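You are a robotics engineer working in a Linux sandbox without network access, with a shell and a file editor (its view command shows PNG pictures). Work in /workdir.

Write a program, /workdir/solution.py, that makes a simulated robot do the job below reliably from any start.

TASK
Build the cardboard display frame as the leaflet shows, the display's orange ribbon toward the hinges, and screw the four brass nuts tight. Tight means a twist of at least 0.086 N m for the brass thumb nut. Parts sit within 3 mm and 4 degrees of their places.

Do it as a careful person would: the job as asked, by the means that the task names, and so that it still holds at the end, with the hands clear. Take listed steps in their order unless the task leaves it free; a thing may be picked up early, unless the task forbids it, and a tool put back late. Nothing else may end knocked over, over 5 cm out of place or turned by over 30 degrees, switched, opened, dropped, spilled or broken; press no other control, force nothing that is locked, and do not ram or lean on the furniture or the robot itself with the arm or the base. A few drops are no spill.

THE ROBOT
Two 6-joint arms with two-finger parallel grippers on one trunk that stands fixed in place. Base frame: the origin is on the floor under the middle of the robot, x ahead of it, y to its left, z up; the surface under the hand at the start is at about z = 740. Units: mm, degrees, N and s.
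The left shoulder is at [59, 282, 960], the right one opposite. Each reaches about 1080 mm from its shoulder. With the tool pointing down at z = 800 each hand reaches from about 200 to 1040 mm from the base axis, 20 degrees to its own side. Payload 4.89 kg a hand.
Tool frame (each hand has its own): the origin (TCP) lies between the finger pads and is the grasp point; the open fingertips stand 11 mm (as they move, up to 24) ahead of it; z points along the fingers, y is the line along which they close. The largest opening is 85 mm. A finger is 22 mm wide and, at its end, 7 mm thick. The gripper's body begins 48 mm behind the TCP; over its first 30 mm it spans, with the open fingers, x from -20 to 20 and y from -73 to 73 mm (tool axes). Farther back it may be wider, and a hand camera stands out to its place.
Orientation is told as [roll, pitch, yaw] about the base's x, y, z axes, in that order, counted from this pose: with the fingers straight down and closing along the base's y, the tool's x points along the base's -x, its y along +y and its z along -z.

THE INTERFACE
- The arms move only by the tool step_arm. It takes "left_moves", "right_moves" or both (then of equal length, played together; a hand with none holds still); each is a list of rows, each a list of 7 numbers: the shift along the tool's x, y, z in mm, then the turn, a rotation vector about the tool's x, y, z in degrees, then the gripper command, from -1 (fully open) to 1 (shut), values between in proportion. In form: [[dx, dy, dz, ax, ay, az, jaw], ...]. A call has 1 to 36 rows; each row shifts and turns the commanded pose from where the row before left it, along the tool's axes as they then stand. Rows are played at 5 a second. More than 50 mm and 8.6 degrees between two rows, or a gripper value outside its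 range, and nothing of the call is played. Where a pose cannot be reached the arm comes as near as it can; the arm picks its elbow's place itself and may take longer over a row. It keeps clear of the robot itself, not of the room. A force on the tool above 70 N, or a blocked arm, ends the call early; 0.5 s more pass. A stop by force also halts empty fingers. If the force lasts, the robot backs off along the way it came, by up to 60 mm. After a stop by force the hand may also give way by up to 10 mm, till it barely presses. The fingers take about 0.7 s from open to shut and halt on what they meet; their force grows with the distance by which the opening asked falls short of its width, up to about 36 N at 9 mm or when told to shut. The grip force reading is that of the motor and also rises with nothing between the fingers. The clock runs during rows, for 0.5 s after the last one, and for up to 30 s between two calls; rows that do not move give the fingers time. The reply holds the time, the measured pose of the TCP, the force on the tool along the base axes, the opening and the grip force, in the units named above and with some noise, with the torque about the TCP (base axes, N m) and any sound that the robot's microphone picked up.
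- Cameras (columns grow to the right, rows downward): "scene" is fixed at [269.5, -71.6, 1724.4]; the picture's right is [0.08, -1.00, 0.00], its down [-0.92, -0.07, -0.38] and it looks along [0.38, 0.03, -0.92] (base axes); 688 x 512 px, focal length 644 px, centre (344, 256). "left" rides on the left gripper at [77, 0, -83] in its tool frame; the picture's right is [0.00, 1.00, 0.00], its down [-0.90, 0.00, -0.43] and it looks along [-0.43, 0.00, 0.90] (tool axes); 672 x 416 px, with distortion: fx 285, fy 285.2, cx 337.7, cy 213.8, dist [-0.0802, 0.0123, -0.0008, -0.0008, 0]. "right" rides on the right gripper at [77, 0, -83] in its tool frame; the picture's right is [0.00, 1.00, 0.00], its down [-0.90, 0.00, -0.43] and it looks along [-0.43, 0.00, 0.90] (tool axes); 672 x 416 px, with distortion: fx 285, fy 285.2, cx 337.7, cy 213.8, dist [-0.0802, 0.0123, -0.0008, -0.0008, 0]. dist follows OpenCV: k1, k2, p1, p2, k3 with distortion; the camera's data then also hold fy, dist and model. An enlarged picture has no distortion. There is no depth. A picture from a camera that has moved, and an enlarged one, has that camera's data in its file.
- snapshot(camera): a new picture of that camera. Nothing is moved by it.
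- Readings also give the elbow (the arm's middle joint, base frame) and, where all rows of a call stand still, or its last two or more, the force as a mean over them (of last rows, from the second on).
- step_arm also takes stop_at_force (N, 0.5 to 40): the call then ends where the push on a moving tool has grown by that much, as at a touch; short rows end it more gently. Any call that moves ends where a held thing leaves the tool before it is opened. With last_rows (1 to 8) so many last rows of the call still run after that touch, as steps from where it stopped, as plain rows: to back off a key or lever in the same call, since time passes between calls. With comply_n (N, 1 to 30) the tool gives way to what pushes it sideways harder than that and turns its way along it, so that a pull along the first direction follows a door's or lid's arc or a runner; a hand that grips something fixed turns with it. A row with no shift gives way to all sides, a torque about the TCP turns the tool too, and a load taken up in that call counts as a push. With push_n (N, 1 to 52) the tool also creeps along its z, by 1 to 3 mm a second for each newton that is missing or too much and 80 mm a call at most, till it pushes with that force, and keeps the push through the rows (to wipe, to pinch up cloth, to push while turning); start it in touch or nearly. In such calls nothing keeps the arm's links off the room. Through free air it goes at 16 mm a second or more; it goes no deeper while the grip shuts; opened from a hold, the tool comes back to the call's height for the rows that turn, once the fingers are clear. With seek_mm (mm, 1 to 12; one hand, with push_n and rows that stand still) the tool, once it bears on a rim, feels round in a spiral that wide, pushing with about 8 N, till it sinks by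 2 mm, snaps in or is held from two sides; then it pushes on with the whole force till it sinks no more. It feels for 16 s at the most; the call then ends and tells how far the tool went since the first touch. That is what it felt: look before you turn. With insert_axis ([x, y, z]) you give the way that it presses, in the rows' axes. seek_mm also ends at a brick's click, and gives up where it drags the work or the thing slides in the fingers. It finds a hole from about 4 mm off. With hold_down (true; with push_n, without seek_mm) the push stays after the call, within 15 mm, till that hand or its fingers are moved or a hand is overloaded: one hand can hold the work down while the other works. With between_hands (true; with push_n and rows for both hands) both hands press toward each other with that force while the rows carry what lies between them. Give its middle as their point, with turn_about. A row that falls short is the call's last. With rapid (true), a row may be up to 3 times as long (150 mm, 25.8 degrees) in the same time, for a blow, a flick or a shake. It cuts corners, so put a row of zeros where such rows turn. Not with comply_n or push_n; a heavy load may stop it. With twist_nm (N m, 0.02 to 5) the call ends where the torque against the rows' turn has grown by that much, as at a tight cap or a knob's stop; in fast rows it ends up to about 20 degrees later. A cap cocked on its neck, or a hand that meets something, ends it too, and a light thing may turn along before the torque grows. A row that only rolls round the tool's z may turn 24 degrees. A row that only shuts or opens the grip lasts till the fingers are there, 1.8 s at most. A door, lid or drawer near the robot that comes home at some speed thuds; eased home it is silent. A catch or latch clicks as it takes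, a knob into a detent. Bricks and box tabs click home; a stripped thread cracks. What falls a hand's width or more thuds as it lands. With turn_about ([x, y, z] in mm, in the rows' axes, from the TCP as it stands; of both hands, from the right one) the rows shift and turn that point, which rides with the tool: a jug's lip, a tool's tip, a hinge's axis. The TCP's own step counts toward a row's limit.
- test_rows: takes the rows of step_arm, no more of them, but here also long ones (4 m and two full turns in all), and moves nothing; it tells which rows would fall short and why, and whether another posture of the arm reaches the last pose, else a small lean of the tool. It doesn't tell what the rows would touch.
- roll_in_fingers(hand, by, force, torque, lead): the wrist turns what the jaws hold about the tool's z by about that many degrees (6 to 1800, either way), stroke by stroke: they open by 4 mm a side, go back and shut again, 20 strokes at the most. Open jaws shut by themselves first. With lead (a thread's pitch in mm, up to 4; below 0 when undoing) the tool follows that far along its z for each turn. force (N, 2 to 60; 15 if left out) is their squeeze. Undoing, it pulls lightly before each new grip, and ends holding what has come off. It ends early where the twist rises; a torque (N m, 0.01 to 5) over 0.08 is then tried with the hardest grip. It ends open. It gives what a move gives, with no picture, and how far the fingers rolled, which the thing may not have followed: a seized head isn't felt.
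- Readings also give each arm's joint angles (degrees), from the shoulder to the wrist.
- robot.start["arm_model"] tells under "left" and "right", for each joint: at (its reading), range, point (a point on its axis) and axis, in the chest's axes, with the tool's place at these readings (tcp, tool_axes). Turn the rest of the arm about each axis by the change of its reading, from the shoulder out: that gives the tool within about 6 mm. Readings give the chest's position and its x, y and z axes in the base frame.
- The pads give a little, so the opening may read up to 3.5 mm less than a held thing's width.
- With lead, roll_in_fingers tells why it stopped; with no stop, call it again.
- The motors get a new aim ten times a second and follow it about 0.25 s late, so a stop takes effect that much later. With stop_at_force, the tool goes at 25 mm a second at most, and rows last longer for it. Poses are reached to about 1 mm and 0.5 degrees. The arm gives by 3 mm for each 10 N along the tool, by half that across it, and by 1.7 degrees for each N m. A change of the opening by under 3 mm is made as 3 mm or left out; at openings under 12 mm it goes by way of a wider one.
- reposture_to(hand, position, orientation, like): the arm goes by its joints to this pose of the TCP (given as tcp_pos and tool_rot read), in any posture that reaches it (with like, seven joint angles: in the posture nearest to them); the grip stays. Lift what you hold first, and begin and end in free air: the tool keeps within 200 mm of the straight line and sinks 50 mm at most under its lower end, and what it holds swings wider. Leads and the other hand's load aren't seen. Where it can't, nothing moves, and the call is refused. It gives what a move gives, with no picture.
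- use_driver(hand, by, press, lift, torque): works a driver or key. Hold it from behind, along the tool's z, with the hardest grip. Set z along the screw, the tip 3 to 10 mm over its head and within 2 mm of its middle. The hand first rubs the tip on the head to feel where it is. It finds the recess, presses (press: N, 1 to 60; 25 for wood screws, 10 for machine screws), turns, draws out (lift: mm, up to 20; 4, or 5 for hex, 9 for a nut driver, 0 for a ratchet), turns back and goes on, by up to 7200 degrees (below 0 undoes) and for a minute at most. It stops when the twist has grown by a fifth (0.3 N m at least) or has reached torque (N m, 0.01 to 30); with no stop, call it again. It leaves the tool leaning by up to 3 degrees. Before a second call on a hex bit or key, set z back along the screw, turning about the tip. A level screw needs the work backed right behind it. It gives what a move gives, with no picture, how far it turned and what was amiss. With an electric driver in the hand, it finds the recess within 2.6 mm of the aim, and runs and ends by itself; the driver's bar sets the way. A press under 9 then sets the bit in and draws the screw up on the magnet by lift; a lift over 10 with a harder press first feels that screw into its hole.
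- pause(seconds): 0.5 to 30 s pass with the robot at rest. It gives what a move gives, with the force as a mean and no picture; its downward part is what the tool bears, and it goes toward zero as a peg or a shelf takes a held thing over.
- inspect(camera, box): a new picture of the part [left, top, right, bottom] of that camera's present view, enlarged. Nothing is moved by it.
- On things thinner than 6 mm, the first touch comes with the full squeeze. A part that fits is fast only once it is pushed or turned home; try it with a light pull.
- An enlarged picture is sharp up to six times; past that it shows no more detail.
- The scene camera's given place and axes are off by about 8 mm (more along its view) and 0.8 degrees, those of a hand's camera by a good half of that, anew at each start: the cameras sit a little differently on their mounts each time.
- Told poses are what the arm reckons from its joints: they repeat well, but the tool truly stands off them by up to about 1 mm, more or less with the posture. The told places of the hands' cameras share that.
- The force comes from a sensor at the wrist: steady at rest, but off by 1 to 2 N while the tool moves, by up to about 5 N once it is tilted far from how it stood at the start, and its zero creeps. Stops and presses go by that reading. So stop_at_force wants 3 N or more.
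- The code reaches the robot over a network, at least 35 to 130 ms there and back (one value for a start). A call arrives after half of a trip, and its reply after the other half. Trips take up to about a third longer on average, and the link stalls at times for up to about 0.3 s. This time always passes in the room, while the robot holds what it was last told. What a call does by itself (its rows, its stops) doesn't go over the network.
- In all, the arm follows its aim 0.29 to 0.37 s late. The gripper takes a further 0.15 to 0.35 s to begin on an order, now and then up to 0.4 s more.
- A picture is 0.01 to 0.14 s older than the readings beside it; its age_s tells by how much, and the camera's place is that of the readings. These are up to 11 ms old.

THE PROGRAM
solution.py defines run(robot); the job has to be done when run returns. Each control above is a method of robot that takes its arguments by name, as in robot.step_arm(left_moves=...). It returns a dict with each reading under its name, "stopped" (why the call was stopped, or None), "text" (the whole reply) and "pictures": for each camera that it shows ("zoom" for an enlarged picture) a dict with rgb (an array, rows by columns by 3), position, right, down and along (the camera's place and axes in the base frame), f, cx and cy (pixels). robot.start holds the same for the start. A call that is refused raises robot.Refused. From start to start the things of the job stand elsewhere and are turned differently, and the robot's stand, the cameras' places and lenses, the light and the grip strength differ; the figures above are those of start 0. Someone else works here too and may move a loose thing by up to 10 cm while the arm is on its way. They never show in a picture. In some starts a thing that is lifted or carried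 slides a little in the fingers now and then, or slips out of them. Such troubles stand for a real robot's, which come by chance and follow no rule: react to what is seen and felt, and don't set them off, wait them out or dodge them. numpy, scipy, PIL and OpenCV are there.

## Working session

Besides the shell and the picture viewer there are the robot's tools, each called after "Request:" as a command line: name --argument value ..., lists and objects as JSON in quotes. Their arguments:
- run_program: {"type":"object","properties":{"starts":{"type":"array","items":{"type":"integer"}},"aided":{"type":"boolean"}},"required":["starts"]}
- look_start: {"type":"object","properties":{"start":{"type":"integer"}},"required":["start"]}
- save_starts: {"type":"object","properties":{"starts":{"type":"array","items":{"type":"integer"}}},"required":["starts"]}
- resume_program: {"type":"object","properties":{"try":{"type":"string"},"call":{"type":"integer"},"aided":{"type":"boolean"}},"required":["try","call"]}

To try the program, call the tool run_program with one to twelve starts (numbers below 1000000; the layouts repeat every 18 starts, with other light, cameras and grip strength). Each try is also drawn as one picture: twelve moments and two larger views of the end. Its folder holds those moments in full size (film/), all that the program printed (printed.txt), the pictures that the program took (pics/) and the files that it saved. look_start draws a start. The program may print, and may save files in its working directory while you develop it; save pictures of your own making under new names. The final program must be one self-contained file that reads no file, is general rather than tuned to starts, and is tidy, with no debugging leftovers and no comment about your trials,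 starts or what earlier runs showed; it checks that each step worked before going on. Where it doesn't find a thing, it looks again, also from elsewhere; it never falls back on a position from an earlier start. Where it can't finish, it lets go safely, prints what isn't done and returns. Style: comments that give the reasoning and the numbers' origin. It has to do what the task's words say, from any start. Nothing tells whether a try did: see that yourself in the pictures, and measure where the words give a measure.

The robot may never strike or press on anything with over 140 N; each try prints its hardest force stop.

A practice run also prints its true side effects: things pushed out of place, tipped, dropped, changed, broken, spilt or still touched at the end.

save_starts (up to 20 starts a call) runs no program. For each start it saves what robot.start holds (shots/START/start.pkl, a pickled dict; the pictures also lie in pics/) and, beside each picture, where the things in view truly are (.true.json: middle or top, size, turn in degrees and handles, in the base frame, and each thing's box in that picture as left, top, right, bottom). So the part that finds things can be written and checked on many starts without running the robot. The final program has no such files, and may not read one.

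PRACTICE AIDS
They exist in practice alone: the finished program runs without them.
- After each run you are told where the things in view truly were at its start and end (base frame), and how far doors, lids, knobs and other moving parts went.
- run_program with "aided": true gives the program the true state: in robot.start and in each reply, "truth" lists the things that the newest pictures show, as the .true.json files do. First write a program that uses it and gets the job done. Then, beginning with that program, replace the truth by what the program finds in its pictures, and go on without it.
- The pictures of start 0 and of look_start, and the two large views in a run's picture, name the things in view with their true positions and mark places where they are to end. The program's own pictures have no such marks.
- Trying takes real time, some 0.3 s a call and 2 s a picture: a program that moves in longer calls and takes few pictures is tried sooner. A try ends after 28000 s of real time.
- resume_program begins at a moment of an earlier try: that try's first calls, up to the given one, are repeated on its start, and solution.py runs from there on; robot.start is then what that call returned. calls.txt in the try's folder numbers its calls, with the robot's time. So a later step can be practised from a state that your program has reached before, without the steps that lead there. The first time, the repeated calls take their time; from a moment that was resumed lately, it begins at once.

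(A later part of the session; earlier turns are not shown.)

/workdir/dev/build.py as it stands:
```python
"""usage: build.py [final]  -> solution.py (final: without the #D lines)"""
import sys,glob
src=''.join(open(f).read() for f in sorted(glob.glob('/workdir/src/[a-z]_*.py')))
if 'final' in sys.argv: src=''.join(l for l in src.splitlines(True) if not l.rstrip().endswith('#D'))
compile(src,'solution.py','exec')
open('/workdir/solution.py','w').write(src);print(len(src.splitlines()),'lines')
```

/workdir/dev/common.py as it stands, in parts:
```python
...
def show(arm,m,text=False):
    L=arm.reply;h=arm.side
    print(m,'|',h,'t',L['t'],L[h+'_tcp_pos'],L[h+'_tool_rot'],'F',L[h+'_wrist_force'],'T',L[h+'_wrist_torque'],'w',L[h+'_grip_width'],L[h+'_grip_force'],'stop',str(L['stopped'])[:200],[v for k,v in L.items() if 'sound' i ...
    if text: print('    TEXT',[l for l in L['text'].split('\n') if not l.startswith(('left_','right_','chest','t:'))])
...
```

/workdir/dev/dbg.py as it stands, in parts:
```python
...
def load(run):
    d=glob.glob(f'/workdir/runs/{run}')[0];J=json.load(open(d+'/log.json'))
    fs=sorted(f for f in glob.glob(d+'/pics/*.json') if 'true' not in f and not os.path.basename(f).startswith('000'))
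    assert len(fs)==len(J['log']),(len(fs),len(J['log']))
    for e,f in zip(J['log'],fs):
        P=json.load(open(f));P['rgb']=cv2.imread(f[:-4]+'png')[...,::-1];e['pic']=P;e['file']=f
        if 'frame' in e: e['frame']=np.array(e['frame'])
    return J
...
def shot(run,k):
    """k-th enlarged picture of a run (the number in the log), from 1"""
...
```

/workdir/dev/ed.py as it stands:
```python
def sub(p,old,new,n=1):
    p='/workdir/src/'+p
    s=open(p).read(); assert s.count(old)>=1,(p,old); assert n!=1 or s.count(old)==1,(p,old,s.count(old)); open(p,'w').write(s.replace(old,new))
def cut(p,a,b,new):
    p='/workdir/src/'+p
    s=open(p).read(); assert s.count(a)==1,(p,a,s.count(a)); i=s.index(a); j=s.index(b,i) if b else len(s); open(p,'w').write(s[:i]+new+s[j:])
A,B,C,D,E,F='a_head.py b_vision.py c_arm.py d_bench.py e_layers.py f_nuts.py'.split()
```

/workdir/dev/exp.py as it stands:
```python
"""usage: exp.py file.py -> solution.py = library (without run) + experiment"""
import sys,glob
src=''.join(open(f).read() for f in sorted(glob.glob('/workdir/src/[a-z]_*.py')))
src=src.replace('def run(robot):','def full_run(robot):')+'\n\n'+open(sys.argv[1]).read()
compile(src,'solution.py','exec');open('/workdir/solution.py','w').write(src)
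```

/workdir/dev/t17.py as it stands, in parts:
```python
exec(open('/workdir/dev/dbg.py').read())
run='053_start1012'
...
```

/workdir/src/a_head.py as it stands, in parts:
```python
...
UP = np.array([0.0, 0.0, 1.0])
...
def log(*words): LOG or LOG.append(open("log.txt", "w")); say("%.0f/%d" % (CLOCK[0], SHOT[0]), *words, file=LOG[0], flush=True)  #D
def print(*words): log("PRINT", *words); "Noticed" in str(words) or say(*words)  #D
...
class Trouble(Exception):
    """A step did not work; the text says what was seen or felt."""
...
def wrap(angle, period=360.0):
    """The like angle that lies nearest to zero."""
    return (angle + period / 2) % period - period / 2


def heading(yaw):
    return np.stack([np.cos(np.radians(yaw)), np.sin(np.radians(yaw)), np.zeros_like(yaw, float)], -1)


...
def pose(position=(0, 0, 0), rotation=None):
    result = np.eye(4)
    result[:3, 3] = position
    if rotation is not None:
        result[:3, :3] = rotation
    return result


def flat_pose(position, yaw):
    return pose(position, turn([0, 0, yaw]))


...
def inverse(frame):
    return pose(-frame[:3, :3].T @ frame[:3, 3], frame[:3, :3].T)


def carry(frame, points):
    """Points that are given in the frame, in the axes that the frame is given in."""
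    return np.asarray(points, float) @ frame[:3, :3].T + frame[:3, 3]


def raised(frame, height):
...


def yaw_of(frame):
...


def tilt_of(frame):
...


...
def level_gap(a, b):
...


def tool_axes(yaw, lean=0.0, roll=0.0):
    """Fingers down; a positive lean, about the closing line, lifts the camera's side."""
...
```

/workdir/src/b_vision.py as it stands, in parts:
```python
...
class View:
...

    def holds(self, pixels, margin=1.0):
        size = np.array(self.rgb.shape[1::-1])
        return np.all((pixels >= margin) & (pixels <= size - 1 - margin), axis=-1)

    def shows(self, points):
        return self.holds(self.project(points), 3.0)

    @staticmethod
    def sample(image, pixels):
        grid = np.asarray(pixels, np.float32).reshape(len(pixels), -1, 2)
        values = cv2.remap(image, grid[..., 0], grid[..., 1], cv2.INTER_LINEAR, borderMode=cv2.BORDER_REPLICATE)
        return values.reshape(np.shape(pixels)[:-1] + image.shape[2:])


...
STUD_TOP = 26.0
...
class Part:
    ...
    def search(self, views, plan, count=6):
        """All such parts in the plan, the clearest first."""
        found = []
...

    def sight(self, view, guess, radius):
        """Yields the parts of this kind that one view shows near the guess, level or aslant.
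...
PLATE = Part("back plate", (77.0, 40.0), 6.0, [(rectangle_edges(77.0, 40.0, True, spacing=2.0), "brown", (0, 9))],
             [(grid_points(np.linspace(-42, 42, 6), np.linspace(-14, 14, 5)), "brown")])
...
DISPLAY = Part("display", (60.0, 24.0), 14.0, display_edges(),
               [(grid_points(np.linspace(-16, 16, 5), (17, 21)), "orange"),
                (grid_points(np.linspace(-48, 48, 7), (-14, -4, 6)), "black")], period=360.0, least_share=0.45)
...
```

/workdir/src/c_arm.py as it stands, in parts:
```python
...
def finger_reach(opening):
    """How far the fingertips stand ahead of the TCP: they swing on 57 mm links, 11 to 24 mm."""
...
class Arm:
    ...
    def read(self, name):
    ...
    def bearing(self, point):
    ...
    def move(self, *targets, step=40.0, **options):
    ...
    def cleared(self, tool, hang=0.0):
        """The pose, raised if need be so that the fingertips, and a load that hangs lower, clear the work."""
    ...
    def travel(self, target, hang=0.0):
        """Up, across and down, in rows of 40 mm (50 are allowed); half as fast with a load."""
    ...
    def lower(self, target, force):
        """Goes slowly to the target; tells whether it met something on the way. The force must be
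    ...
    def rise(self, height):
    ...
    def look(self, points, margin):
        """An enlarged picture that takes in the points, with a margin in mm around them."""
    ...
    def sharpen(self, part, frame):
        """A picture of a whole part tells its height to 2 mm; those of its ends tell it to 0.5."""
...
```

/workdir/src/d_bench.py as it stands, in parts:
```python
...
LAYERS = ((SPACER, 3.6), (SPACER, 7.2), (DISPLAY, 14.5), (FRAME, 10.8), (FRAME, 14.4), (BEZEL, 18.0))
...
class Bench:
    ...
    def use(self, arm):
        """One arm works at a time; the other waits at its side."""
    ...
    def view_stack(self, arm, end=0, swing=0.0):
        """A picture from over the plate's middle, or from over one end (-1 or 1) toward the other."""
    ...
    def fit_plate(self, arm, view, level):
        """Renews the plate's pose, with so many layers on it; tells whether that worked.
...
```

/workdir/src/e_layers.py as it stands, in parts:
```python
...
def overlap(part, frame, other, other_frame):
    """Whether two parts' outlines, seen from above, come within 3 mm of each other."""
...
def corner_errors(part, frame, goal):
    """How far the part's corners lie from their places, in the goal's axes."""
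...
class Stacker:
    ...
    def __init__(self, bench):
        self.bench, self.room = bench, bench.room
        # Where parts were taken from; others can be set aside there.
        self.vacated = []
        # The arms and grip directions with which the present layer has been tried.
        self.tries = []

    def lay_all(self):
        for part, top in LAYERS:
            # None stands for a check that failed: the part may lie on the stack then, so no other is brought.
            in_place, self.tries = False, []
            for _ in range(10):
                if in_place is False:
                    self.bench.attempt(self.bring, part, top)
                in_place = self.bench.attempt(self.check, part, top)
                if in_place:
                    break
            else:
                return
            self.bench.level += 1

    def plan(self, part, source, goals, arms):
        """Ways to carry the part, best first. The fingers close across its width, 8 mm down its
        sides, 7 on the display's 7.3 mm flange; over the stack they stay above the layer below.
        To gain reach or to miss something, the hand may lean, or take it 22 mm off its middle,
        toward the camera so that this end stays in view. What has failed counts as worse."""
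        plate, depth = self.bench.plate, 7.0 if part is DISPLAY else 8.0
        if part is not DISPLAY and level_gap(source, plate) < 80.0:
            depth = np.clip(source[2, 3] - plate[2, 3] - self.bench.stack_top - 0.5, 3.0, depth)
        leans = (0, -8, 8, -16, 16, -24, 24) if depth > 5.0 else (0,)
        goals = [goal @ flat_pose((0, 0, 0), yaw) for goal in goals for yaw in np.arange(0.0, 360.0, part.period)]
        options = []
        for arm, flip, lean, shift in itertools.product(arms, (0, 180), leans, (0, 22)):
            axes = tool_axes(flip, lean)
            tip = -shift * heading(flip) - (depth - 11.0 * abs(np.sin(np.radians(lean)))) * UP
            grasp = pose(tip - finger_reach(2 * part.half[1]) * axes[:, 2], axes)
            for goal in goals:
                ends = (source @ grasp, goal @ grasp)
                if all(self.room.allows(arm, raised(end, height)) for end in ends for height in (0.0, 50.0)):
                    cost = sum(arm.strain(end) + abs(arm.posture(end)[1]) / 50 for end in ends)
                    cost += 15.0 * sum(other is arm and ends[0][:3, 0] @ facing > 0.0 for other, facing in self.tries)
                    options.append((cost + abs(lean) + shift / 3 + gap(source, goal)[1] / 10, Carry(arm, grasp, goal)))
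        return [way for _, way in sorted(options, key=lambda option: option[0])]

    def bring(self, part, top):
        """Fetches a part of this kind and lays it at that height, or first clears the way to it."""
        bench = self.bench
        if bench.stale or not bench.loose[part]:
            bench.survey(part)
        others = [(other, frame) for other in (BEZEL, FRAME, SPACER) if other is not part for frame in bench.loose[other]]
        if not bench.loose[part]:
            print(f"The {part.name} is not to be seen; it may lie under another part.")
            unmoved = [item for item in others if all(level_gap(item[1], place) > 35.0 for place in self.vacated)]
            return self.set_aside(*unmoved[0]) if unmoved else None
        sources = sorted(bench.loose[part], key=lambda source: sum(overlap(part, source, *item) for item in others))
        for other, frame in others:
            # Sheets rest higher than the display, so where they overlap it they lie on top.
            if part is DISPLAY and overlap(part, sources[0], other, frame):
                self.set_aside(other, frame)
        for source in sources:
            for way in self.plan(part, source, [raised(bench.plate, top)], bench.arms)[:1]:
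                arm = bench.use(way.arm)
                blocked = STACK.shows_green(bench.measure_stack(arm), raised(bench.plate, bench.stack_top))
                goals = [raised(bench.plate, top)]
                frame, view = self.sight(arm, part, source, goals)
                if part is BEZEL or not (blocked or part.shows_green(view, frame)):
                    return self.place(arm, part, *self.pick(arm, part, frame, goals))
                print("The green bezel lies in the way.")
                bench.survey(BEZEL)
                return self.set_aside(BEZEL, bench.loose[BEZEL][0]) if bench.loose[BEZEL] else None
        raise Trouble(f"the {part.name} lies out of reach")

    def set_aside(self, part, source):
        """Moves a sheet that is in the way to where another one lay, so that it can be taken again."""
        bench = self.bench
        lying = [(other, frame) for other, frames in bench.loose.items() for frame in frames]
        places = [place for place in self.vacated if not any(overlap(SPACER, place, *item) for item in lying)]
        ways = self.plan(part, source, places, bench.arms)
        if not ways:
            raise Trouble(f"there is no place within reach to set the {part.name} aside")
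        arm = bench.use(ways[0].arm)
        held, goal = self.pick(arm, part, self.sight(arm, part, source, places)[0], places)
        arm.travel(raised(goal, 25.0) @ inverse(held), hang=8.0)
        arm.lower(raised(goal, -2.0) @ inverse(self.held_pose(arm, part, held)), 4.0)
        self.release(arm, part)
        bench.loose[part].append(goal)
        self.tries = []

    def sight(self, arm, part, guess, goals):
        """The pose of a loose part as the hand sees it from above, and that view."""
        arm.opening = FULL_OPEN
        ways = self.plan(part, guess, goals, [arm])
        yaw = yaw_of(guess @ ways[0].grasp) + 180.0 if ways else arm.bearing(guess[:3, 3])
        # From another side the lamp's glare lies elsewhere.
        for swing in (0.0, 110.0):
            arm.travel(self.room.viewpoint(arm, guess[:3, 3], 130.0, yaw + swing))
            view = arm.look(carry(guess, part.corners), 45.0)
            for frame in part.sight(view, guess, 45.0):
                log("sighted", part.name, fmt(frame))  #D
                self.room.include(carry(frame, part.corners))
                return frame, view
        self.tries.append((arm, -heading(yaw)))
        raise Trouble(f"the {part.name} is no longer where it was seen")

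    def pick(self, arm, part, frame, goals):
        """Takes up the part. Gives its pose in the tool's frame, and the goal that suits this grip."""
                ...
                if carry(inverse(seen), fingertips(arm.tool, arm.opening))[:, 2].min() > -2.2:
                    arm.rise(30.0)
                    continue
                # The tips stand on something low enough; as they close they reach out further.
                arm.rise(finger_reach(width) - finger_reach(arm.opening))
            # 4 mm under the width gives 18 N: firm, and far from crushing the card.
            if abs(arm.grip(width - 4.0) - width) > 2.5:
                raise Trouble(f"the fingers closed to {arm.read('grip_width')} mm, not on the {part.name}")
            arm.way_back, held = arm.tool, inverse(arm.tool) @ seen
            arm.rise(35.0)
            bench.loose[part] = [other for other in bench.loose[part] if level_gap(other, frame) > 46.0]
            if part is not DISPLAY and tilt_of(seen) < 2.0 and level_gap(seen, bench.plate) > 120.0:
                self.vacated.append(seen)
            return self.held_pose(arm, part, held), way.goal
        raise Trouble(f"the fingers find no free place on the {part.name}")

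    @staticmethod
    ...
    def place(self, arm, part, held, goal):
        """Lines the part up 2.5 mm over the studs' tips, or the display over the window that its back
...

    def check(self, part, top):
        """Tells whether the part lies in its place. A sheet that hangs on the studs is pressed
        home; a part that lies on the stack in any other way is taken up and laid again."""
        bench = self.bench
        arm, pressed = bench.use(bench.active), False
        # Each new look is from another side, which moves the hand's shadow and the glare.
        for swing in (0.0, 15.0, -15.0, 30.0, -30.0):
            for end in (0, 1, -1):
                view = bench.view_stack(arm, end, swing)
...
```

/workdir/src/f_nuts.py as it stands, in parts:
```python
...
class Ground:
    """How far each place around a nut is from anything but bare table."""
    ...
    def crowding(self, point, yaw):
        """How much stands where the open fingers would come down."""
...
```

```bash
cd /workdir; for s in 604 606 607 609 610; do echo "=== $s"; grep "DROP\|check\b\|check:\|PRINT\|survey\|sighted" runs/054_start$s/log.txt | grep -v "test drop" | sed "s/array//g; s/'display.*//" | awk '/DROP/{n=0} {n++; if(n<=9) print}' | tail -12 | cut -c1-170; done; for s in 605 608 611; do echo "=== $s"; grep "PRINT" runs/054_start$s/log.txt | grep -v "test drop" | cut -c1-130; done
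```

```text
=== 604
5/9 survey {'brown spacer': [([548.,  85.]), ([902., -90.])], 
104/29 sighted brown spacer [539.12  88.33 755.14] yaw 136.57 tilt 0.45
120/31 PRINT DROP brown spacer [-65. -32.  67.] yaw 1
152/34 check: absent brown spacer
159/43 survey {'brown spacer': [([902., -90.]), ([666.,  44.])], 
178/47 sighted brown spacer [889.67 -82.87 755.05] yaw 127.96 tilt 0.13
212/56 check brown spacer [[-0.36, 1.04, 11.02], [-0.23, 1.04, 11.0], [-0.71, 0.78, 0.57], [-0.58, 0.78, 0.56]] False
232/59 check brown spacer [[-0.15, 1.1, 10.56], [-0.02, 1.1, 10.58], [-0.48, 0.85, 0.51], [-0.35, 0.85, 0.53]] False
232/59 PRINT The brown spacer lies amiss on the stack.
272/68 check brown spacer [[-0.13, 0.49, 10.74], [-0.19, 0.49, 10.71], [-0.47, 0.6, 0.59], [-0.52, 0.6, 0.56]] False
292/71 check brown spacer [[0.02, 0.52, 10.98], [-0.05, 0.52, 10.89], [-0.34, 0.65, 0.43], [-0.41, 0.65, 0.35]] False
=== 606
5/9 survey {'brown spacer': [([472.,  79.]), ([872.,  -4.])], 
103/29 sighted brown spacer [474.19  83.61 753.46] yaw 136.54 tilt 1.86
118/31 PRINT DROP brown spacer [-81. -31.  66.] yaw -1
149/34 check: absent brown spacer
157/43 survey {'brown spacer': [([570.,  38.]), ([872.,  -4.])], 
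176/47 sighted brown spacer [873.11  -0.5  754.14] yaw 139.41 tilt 1.01
209/56 check brown spacer [[0.19, -0.0, 11.05], [0.15, -0.0, 11.12], [-0.13, 0.09, 1.06], [-0.18, 0.09, 1.13]] False
230/59 check brown spacer [[0.2, 0.02, 11.53], [0.16, 0.02, 11.43], [-0.15, 0.08, 1.14], [-0.19, 0.08, 1.05]] False
230/59 PRINT The brown spacer lies amiss on the stack.
276/71 check brown spacer [[0.28, 0.41, 12.18], [0.46, 0.41, 12.3], [-0.13, 0.08, 0.92], [0.05, 0.08, 1.05]] False
297/74 check brown spacer [[0.56, 0.23, 12.79], [0.61, 0.23, 12.64], [0.11, 0.11, 1.02], [0.16, 0.11, 0.88]] False
=== 607
289/94 check display [[-0.35, -0.58, -0.41], [-0.47, -0.58, -0.4], [-0.35, -0.28, -0.29], [-0.47, -0.28, -0.27]] True
294/103 survey {'brown spacer': [], 
308/107 sighted white frame [497.4  128.91 755.24] yaw 132.42 tilt 0.54
322/109 PRINT DROP white frame [-109.    8.   64.] yaw -6
352/112 check: absent white frame
358/121 survey {'brown spacer': [], 
372/125 sighted white frame [ 735.27 -172.19  755.69] yaw 138.85 tilt 0.44
389/128 PRINT Noticed: the plate has moved since it was measured.
427/131 check: absent white frame
433/140 survey {'brown spacer': [], 
451/144 sighted white frame [ 734.54 -172.46  755.56] yaw 138.62 tilt 0.47
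487/153 check white frame [[4.96, -0.1, 38.37], [5.19, -0.12, 40.25], [0.07, 0.39, -0.11], [0.3, 0.37, 1.76]] False
=== 609
396/109 sighted display [816.77  64.45 760.64] yaw 56.37 tilt 9.15
452/126 check display [[-0.0, 0.09, -0.39], [-0.01, 0.09, -0.49], [-0.0, 0.1, -0.45], [-0.01, 0.1, -0.55]] True
460/130 sighted white frame [603.09 155.71 754.36] yaw 130.14 tilt 0.64
476/132 PRINT DROP white frame [-82.  -5.  66.] yaw -2
507/135 check: absent white frame
514/144 survey {'brown spacer': [], 
529/148 sighted white frame [ 817.09 -167.93  755.27] yaw 136.71 tilt 0.34
547/151 PRINT Noticed: the plate has moved since it was measured.
586/154 check: absent white frame
593/163 survey {'brown spacer': [], 
612/167 sighted white frame [ 817.05 -168.74  755.18] yaw 136.41 tilt 0.29
664/182 check white frame [[1.77, 0.81, 22.83], [2.01, 0.81, 22.67], [0.06, 0.29, 0.01], [0.31, 0.29, -0.16]] False
=== 610
30/21 survey {'brown spacer': [([ 755., -137.])], 
30/21 survey {'brown spacer': [([ 755., -137.])], 
121/41 sighted brown spacer [ 754.32 -136.2   755.45] yaw 128.79 tilt 0.25
135/43 PRINT DROP brown spacer [110.  -3.  67.] yaw -4
166/46 check: absent brown spacer
172/55 survey {'brown spacer': [], 
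197/67 survey {'brown spacer': [], 
197/67 survey {'brown spacer': [([430.,  59.]), ([701., -78.])], 
220/76 PRINT Noticed: the stack does not show where and as it should.
248/79 check: absent brown spacer
254/88 survey {'brown spacer': [], 
278/100 survey {'brown spacer': [], 
=== 605
114/31 PRINT DROP brown spacer [-39. -19.  66.] yaw -1
125/34 PRINT The brown spacer lies amiss on the stack.
200/60 PRINT DROP brown spacer [71. 22. 65.] yaw -1
336/121 PRINT The display is not to be seen; it may lie under another part.
434/143 PRINT DROP display [ 1.  7. 64.] yaw -0
445/146 PRINT The display lies amiss on the stack.
525/175 PRINT DROP white frame [43. -9. 66.] yaw -1
536/178 PRINT The white frame lies amiss on the stack.
606/204 PRINT DROP white frame [-21.   1.  67.] yaw -0
616/207 PRINT The white frame lies amiss on the stack.
685/233 PRINT DROP green bezel [-31. -16.  67.] yaw -1
696/238 PRINT The green bezel lies amiss on the stack.
737/249 PRINT level 6
=== 608
114/31 PRINT DROP brown spacer [-21. -19.  66.] yaw 1
126/34 PRINT The brown spacer lies amiss on the stack.
141/35 PRINT Noticed: stopped in row 4 (left hand): the held thing left the tool; the commanded pose is now the measured one.
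155/38 PRINT The brown spacer lies amiss on the stack.
226/64 PRINT DROP brown spacer [29. 11. 66.] yaw 0
238/67 PRINT The brown spacer lies amiss on the stack.
319/93 PRINT DROP display [-2. 19. 63.] yaw 23
331/96 PRINT The display lies amiss on the stack.
411/128 PRINT DROP white frame [ 89. -18.  65.] yaw 1
514/161 PRINT DROP white frame [-6. -1. 65.] yaw 0
525/164 PRINT The white frame lies amiss on the stack.
595/190 PRINT DROP green bezel [-90.  39.  66.] yaw 3
677/217 PRINT level 6
=== 611
111/31 PRINT DROP brown spacer [ 7.  3. 64.] yaw -0
122/34 PRINT The brown spacer lies amiss on the stack.
196/60 PRINT DROP brown spacer [-56. -21.  65.] yaw 0
253/82 PRINT Noticed: stopped in row 6 (right hand): the held thing left the tool; the commanded pose is now the measured one.
299/102 PRINT DROP display [-1. 10. 63.] yaw 1
311/105 PRINT The display lies amiss on the stack.
409/143 PRINT DROP white frame [-71.  13.  65.] yaw 0
527/177 PRINT DROP white frame [107. -13.  65.] yaw -0
608/210 PRINT DROP green bezel [-45.  33.  66.] yaw -0
619/213 PRINT The green bezel lies amiss on the stack.
660/224 PRINT level 6
```

```bash
cd /workdir; cat dev/mont.py; cat > dev/t18.py <<'EOF'
exec(open('/workdir/dev/dbg.py').read())
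L=[(600,32),(601,109),(602,32),(603,31),(604,32),(606,32)]
import ast
if len(sys.argv)>2: L=ast.literal_eval(sys.argv[2])
ims=[]
for s,k in L:
    im=shot(f'{sys.argv[1]}_start{s}',k)['rgb'][...,::-1].copy();im=cv2.resize(im,(560,347));cv2.putText(im,f'{s}/{k}',(5,20),0,.7,(0,0,255),2);ims.append(im)
while len(ims)%3: ims.append(ims[0]*0)
cv2.imwrite('view/t18.png',np.vstack([np.hstack(ims[i:i+3]) for i in range(0,len(ims),3)]))
EOF
python dev/t18.py 054 "[(600,32),(601,109),(602,32),(603,31),(604,32),(606,32),(610,32),(610,33),(610,34)]"
```

```text
import sys,cv2,numpy as np
def mont(files,out,cols=3,scale=1):
    ims=[cv2.imread(f) if isinstance(f,str) else f for f in files]
    ims=[cv2.resize(i,None,fx=scale,fy=scale,interpolation=cv2.INTER_AREA if scale<1 else cv2.INTER_CUBIC) for i in ims]
    h=max(i.shape[0] for i in ims);w=max(i.shape[1] for i in ims)
    rows=(len(ims)+cols-1)//cols
    M=np.zeros((rows*h,cols*w,3),np.uint8)
    for k,i in enumerate(ims):
        M[k//cols*h:k//cols*h+i.shape[0],k%cols*w:k%cols*w+i.shape[1]]=i
    cv2.imwrite(out,M)
if __name__=='__main__':
    mont(sys.argv[4:],sys.argv[1],int(sys.argv[2]),float(sys.argv[3]))
```

View /workdir/view/t18.png

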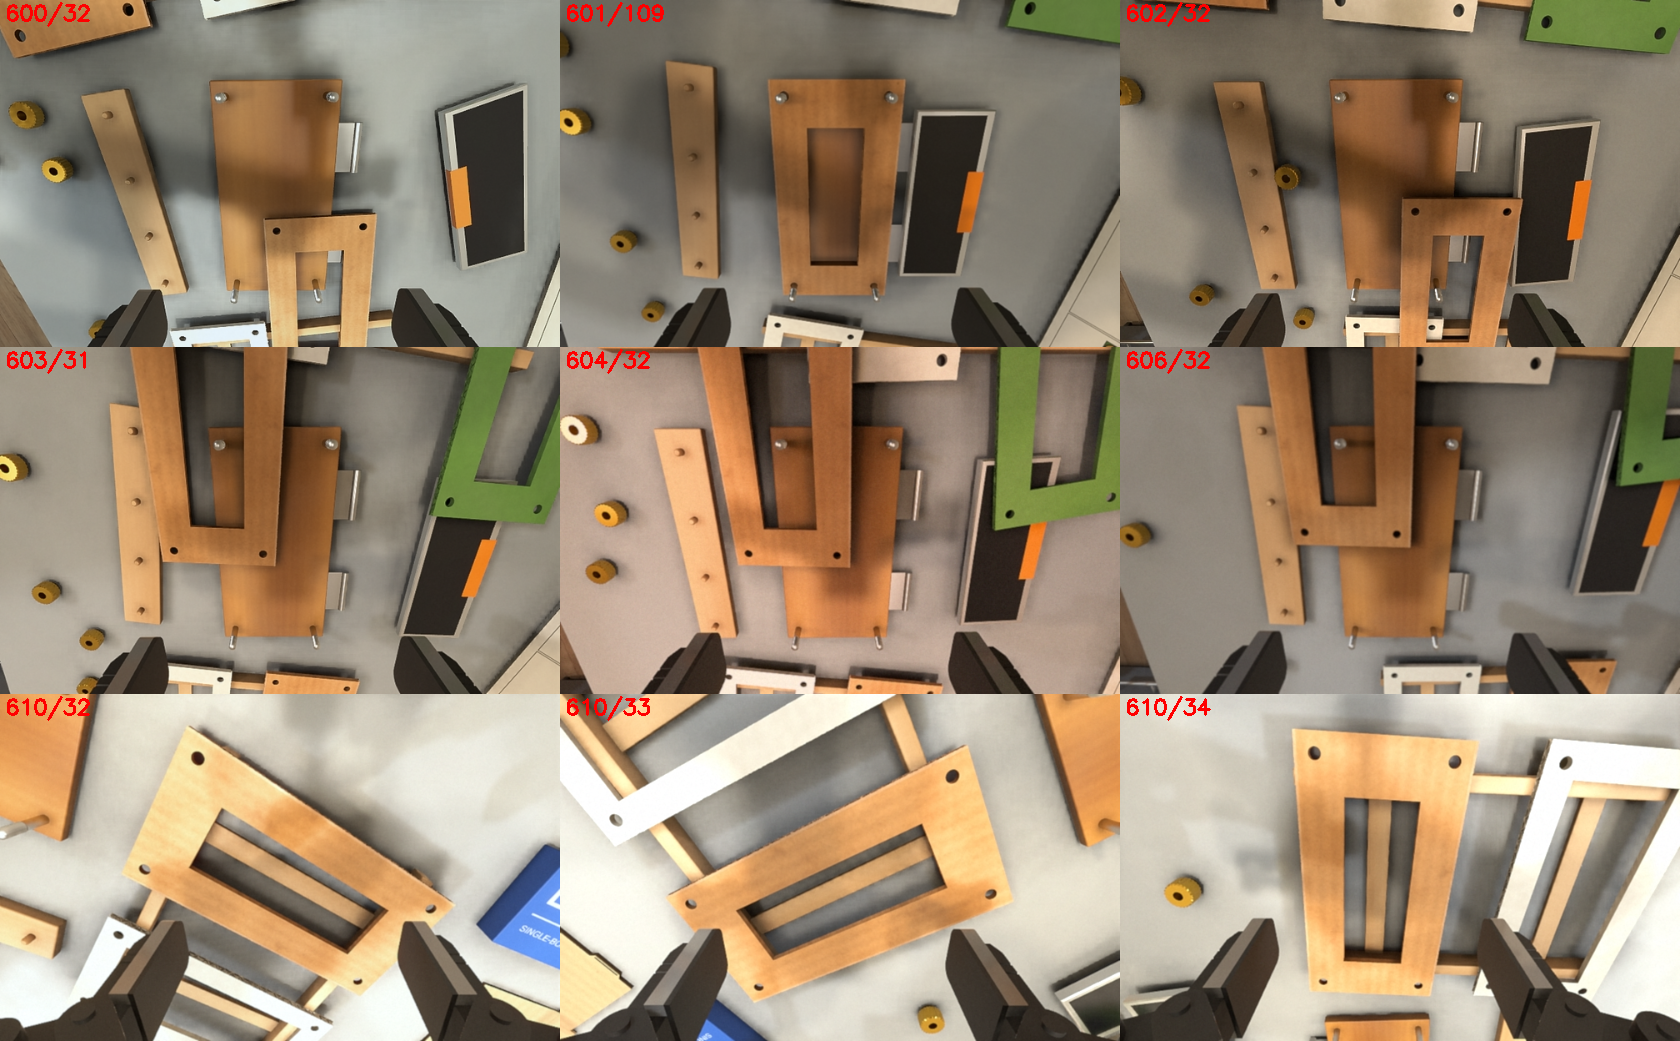

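```bash
cd /workdir; python - <<'EOF'
import glob,re,pickle,numpy as np
for d in sorted(glob.glob('runs/04[4-8]_*')+glob.glob('runs/054_*')):
    L=open(d+'/log.txt').read().split('\n');part=None;plate=None;t0=0
    rec=[]
    with open(d+'/replies.pkl','rb') as f:
        try:
            while 1: rec.append(pickle.load(f))
        except EOFError: pass
    for l in L:
        m=re.search(r'sighted (\w+ ?[a-z]*) \[([^\]]*)\]',l)
        if m: part=m.group(1);src=np.array(m.group(2).split(),float)
        if re.search(r' nut (left|right)',l): part='nut'
        m=re.search(r' plate (left|right) \[([^\]]*)\] yaw (\S+)',l)
        if m: plate=np.array(m.group(2).split(),float);yaw=np.radians(float(m.group(3)))
        m=re.search(r'stop (left|right) (\S+) .*held thing left',l)
        if m and part!='nut':
            r=[x[2] for x in rec if abs(x[2].get('t',-9)-float(m.group(2)))<.01][0]
            p=np.array(r[m.group(1)+'_tcp_pos']);R=np.array([[np.cos(yaw),np.sin(yaw)],[-np.sin(yaw),np.cos(yaw)]])
            print(d[5:],part,'lost at',(R@(p-plate)[:2]).round(),'z',p[2].round(),'source',(R@(src-plate)[:2]).round())
EOF
grep -h "survey" runs/054_start607/log.txt runs/054_start609/log.txt | sed 's/array//g' | cut -c1-220 | tail -8; grep -A14 DROP runs/054_start610/log.txt | cut -c1-200
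```

```text
044_start303 display lost at [39. 98.] z 824.0 source [ 56. 141.]
044_start303 display lost at [46. 99.] z 803.0 source [46. 99.]
044_start308 green bezel lost at [19. -1.] z 818.0 source [-179.  142.]
044_start309 display lost at [  1. 119.] z 803.0 source [  1. 119.]
045_start317 green bezel lost at [-189.  -95.] z 785.0 source [-41. 143.]
047_start412 display lost at [-0. -0.] z 813.0 source [ 55. 143.]
047_start415 display lost at [162. 105.] z 802.0 source [163. 105.]
048_start509 brown spacer lost at [82. 17.] z 817.0 source [199.  48.]
048_start514 brown spacer lost at [18.  0.] z 818.0 source [193.  40.]
048_start514 green bezel lost at [-155.  -32.] z 818.0 source [-100.  128.]
048_start515 green bezel lost at [-133.   -3.] z 818.0 source [-42. 143.]
048_start515 display lost at [-1. -1.] z 824.0 source [ 20. 125.]
048_start515 display lost at [-1. -2.] z 815.0 source [ 20. 125.]
054_start608 brown spacer lost at [-20. -19.] z 796.0 source [-166. -142.]
054_start611 brown spacer lost at [0. 0.] z 776.0 source [-56. -22.]
358/121 survey {'brown spacer': [], 'display': [], 'white frame': [([ 739., -175.]), ([559.,  79.])], 'green bezel': [([584., 200.])]}
433/140 survey {'brown spacer': [], 'display': [], 'white frame': [([ 738., -175.]), ([558.,  79.])], 'green bezel': [([584., 200.])]}
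5/9 survey {'brown spacer': [([897., -82.]), ([526.,  90.])], 'display': [([886.,  88.])], 'white frame': [([611., 160.]), ([ 824., -165.])], 'green bezel': [([809., 184.])]}
177/54 survey {'brown spacer': [([526.,  90.])], 'display': [([886.,  88.])], 'white frame': [([611., 160.]), ([ 824., -165.])], 'green bezel': [([809., 184.])]}
273/83 survey {'brown spacer': [], 'display': [([886.,  88.])], 'white frame': [([611., 160.]), ([ 824., -165.])], 'green bezel': [([809., 184.])]}
378/105 survey {'brown spacer': [], 'display': [([825.,  70.])], 'white frame': [([611., 160.]), ([ 824., -165.])], 'green bezel': [([526.,  90.])]}
514/144 survey {'brown spacer': [], 'display': [], 'white frame': [([ 824., -165.]), ([685.,  91.])], 'green bezel': [([526.,  90.])]}
593/163 survey {'brown spacer': [], 'display': [], 'white frame': [([ 824., -165.]), ([685.,  91.])], 'green bezel': [([526.,  90.])]}
135/43 PRINT DROP brown spacer [110.  -3.  67.] yaw -4
139/43 PRINT Noticed: test drop.
139/43 TROUBLE in bring
166/46 check: absent brown spacer
172/55 overview plate None
172/55 survey {'brown spacer': [], 'display': [], 'white frame': [], 'green bezel': []}
197/67 overview plate [623.77   3.81 745.5 ] yaw -45.59 tilt 0.02
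197/67 survey {'brown spacer': [], 'display': [array([770.,  63.])], 'white frame': [array([ 673., -212.]), array([510., 134.])], 'green bezel': [array([588., 211.])]}
197/67 overview plate [611.21  15.37 749.67] yaw -45.90 tilt 0.12
197/67 survey {'brown spacer': [array([430.,  59.]), array([701., -78.])], 'display': [array([770.,  63.])], 'white frame': [array([ 673., -212.]), array([510., 134.])], 'green bezel': [array([588., 2
213/68    outline shares [np.float64(0.67), np.float64(0.73)]
213/70    joint [609.63  18.99 745.59] yaw -45.72 tilt 0.00 share 0.22
213/70    tips share 0.00 0
216/71    outline shares [np.float64(0.78), np.float64(0.8)]
216/73    joint [608.24  20.71 745.74] yaw -45.95 tilt 0.00 share 0.24
```

```bash
cd /workdir; python - <<'EOF'
import glob,re,pickle,numpy as np
from scipy.spatial.transform import Rotation as R
rec=[]
with open('runs/054_start601/replies.pkl','rb') as f:
    try:
        while 1: rec.append(pickle.load(f))
    except EOFError: pass
prev=None
for n,a,r in rec:
    if n=='inspect': continue
    if 355<r.get('t',0)<430 and r.get('stopped'):
        tq=np.array(r['right_wrist_torque']);t0=np.array(prev['right_wrist_torque'])
        print(r['t'],r['right_tcp_pos'],r['right_tool_rot'],'F',r['right_wrist_force'],prev['right_wrist_force'],'T',tq,t0,'lever',(np.cross([0,0,1],tq-t0)*1000).round())
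    prev=r
EOF
```

```text
361.2 [768.9, 85.7, 772.2] [0.3, -0.2, -37.6] F [-0.2, -0.6, 1.7] [0.1, -0.6, 0.2] T [0.02 0.04 0.01] [0.09 0.02 0.01] lever [-20. -70.   0.]
368.8 [751.8, 98.7, 771.9] [-0.3, 0.2, -37.6] F [0.1, -0.7, 1.7] [0.0, 0.0, 0.0] T [0.03 0.07 0.  ] [ 0.01 -0.01  0.02] lever [-80.  20.   0.]
381.0 [786.5, 72.4, 771.9] [0.3, 0.1, 142.3] F [0.3, -0.2, 1.1] [-0.2, -0.3, 0.1] T [-0.02  0.03  0.01] [ 0.05 -0.02  0.01] lever [-50. -70.   0.]
406.9 [769.5, 85.7, 772.1] [0.2, -0.2, 142.6] F [-0.4, -0.5, 1.6] [-0.2, -0.7, 0.5] T [ 0.02 -0.04  0.02] [ 0.12 -0.03  0.01] lever [  10. -100.    0.]
415.6 [786.3, 72.1, 772.1] [0.2, -0.2, 142.1] F [-0.5, -0.5, 1.0] [-0.2, -0.1, 0.0] T [-0.02 -0.04  0.02] [ 0.01 -0.03  0.01] lever [ 10. -30.   0.]
427.8 [751.9, 99.0, 772.2] [0.3, -0.3, -37.6] F [0.1, 0.0, 1.3] [0.4, -0.5, 0.2] T [-0.04  0.03  0.  ] [0.07 0.06 0.01] lever [  30. -110.    0.]
```

```bash
cd /workdir; cp -r src /tmp/src_v1; cat > /tmp/e.py <<'EOF'
exec(open('/workdir/dev/ed.py').read())
cut(E,'''        self.tries = []

    def lay_all(self):''','''    def plan(self, part''','''        self.tries = []
        # The part that was taken up and has not been laid down as meant.
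        self.load = None

    def lay_all(self):
        for part, top in LAYERS:
            # None stands for a check that failed: the part may lie on the stack then, so no other is brought.
            in_place, self.tries = False, []
            for _ in range(12):
                if in_place is False:
                    self.attempt(self.bring, part, top)
                in_place = self.attempt(self.check, part, top)
                if in_place:
                    break
            else:
                return
            self.bench.level += 1

    def attempt(self, step, *arguments):
        """Runs a step, and then sees to a part that it lost or had to put down."""
        result = self.bench.attempt(step, *arguments)
        for _ in range(3):
            if self.load is not None:
                self.bench.attempt(self.retrieve)
        return result

    def retrieve(self):
        """Looks below the hand for the sheet that it had. One that lies partly on the plate is set
        aside, as it would hide the studs and be buried by the next."""
        arm, plate = self.bench.active, self.bench.plate
        part, self.load = self.load, None
        if part is not DISPLAY:
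            below = flat_pose([*arm.aim[:2, 3], plate[2, 3] + STUD_TOP / 2], yaw_of(arm.aim))
            frame = self.sight(arm, part, below, [raised(plate, STUD_TOP)], 70.0)[0]
            if overlap(part, frame, PLATE, plate) and level_gap(frame, plate) > 10.0:
                print(f"The {part.name} lies partly on the plate.")
                self.set_aside(part, frame)

''')
sub(E,'''        sources = sorted(bench.loose[part], key=lambda source: sum(overlap(part, source, *item) for item in others))
''','''        # Of two like sheets, one that touches the plate goes first, and then the one that lies freer.
        sources = sorted(bench.loose[part], key=lambda source: (not overlap(part, source, PLATE, bench.plate),
                                                                sum(overlap(part, source, *item) for item in others)))
''')
sub(E,'''        lying = [(other, frame) for other, frames in bench.loose.items() for frame in frames]
''','''        lying = [(PLATE, bench.plate)] + [(other, frame) for other, frames in bench.loose.items() for frame in frames]
''')
sub(E,'''    def sight(self, arm, part, guess, goals):''','''    def sight(self, arm, part, guess, goals, radius=45.0):''')
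sub(E,'''            view = arm.look(carry(guess, part.corners), 45.0)
            for frame in part.sight(view, guess, 45.0):''','''            view = arm.look(carry(guess, part.corners), radius)
            for frame in part.sight(view, guess, radius):''')
sub(E,'''            arm.way_back, held = arm.tool, inverse(arm.tool) @ seen
            arm.rise(35.0)
''','''            self.load, arm.way_back, held = part, arm.tool, inverse(arm.tool) @ seen
            arm.rise(35.0)
''')
sub(E,'''if part is not DISPLAY and tilt_of(seen) < 2.0 and level_gap(seen, bench.plate) > 120.0:''','''if part is not DISPLAY and tilt_of(seen) < 2.0:''')
sub(E,'''        raise Trouble(f"the fingers find no free place on the {part.name}")
''','''        if tried and level_gap(seen, bench.plate) > 45.0:
            self.draw_clear(arm, part, *self.sight(arm, part, seen, goals))
        raise Trouble(f"the fingers found no free place on the {part.name}")

    def draw_clear(self, arm, part, frame, view):
        """Shut fingertips, pressing lightly, draw a hemmed-in part 25 mm toward its freer side."""
        ground = Ground([view], frame, self.bench.table_z)
        across = heading(yaw_of(frame) + 90.0)
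        across = min(across, -across, key=lambda way: ground.crowding(frame[:3, 3] + (part.half[1] + 25.0) * way, yaw_of(frame)))
        self.touch(arm, frame[:3, 3] + (part.half[1] - 10.0) * across, yaw_of(frame), 4.0)
        arm.move(pose(25.0 * across) @ arm.aim, step=4.0, push_n=4.0)
        arm.rise(20.0)
''')
sub(E,'''    @staticmethod
    def release(arm, part):
        arm.way_back = None
''','''    def release(self, arm, part):
        self.load = arm.way_back = None
''')
cut(E,'''    def check(self, part, top):''',None,'''    def on_stack(self, arm, part, top, swing):
        """The pose of this layer's part on the stack, or None, and the view that shows it.
        The layer below may be of the same kind; it lies a whole sheet lower."""
        goal, below = raised(self.bench.plate, top), []
        for end in (0, 1, -1):
            view = self.bench.view_stack(arm, end, swing)
            for frame in part.sight(view, goal, 70.0):
                if all(level_gap(frame, other) > 5.0 for other in below):
                    frame = arm.sharpen(part, frame)
                    if (part, round(top - 3.6, 1)) not in LAYERS or frame[2, 3] > goal[2, 3] - 1.8:
                        return frame, view
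                    below.append(frame)
        return None, view

    def check(self, part, top):
        """Tells whether the part lies in its place. A sheet that hangs on the studs is pressed home,
        one that lies on them in any other way is set aside, and the display is laid again."""
        bench = self.bench
        arm, pressed = bench.use(bench.active), False
        # Each new look is from another side, which moves the hand's shadow and the glare.
        for swing in (0.0, 15.0, -15.0, 30.0, -30.0):
            frame, view = self.on_stack(arm, part, top, swing)
            if frame is None:
                log("check: absent", part.name)  #D
                return False
            errors = corner_errors(part, frame, raised(bench.plate, top))
            # Down means that no corner stands half a sheet too high.
            down = errors[:, 2].max() < (2.5 if pressed else 1.8)
            # A part that lies well off its place may hide the studs; else they have to show.
            if (down or part is DISPLAY) and not bench.fit_plate(arm, view, bench.level + 1) and np.abs(errors[:, :2]).max() < 10.0:
                continue
            goal = raised(bench.plate, top)
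            offset = np.abs(corner_errors(part, frame, goal)[:, :2]).max()
            log("check", part.name, corner_errors(part, frame, goal).round(2).tolist(), down)  #D
            # The frames' windows leave the display 1.2 mm all round.
            if down and offset < (0.9 if part is DISPLAY else 1.5):
                return True
            pressed = not (pressed or down or part is DISPLAY or offset > 3.0)
            if pressed:
                self.press(arm, frame, goal)
                continue
            print(f"The {part.name} lies amiss on the stack.")
            if part is not DISPLAY:
                self.set_aside(part, frame)
                return False
            self.place(arm, part, *self.pick(arm, part, frame, [goal]))
        raise Trouble(f"the {part.name} does not show in its place")

    def press(self, arm, frame, goal):
        """Presses lightly on each end bar, between the studs; the higher end first."""
        for spot in sorted(carry(frame, [[-69.5, 0.0, 0.0], [69.5, 0.0, 0.0]]), key=lambda point: -point[2]):
            self.touch(arm, np.array([*spot[:2], goal[2, 3]]), yaw_of(goal) + 90.0, 7.0)
            arm.rise(20.0)

    @staticmethod
    def touch(arm, spot, yaw, force):
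        """Shut fingertips, their broad side along that yaw, come down on the spot with that force."""
        arm.opening, bearing = 0.0, arm.bearing(spot)
        tool = pose(spot + finger_reach(0.0) * UP, tool_axes(bearing + wrap(yaw - bearing, 180.0)))
        arm.travel(arm.cleared(tool))
        arm.lower(raised(tool, -2.0), force)
''')
EOF
python /tmp/e.py; python dev/build.py; python dev/names.py | grep -v "unused local"; python dev/exp.py dev/x_drop.py
```

```text
1914 lines
unused globals {'run'}
max line 138
```

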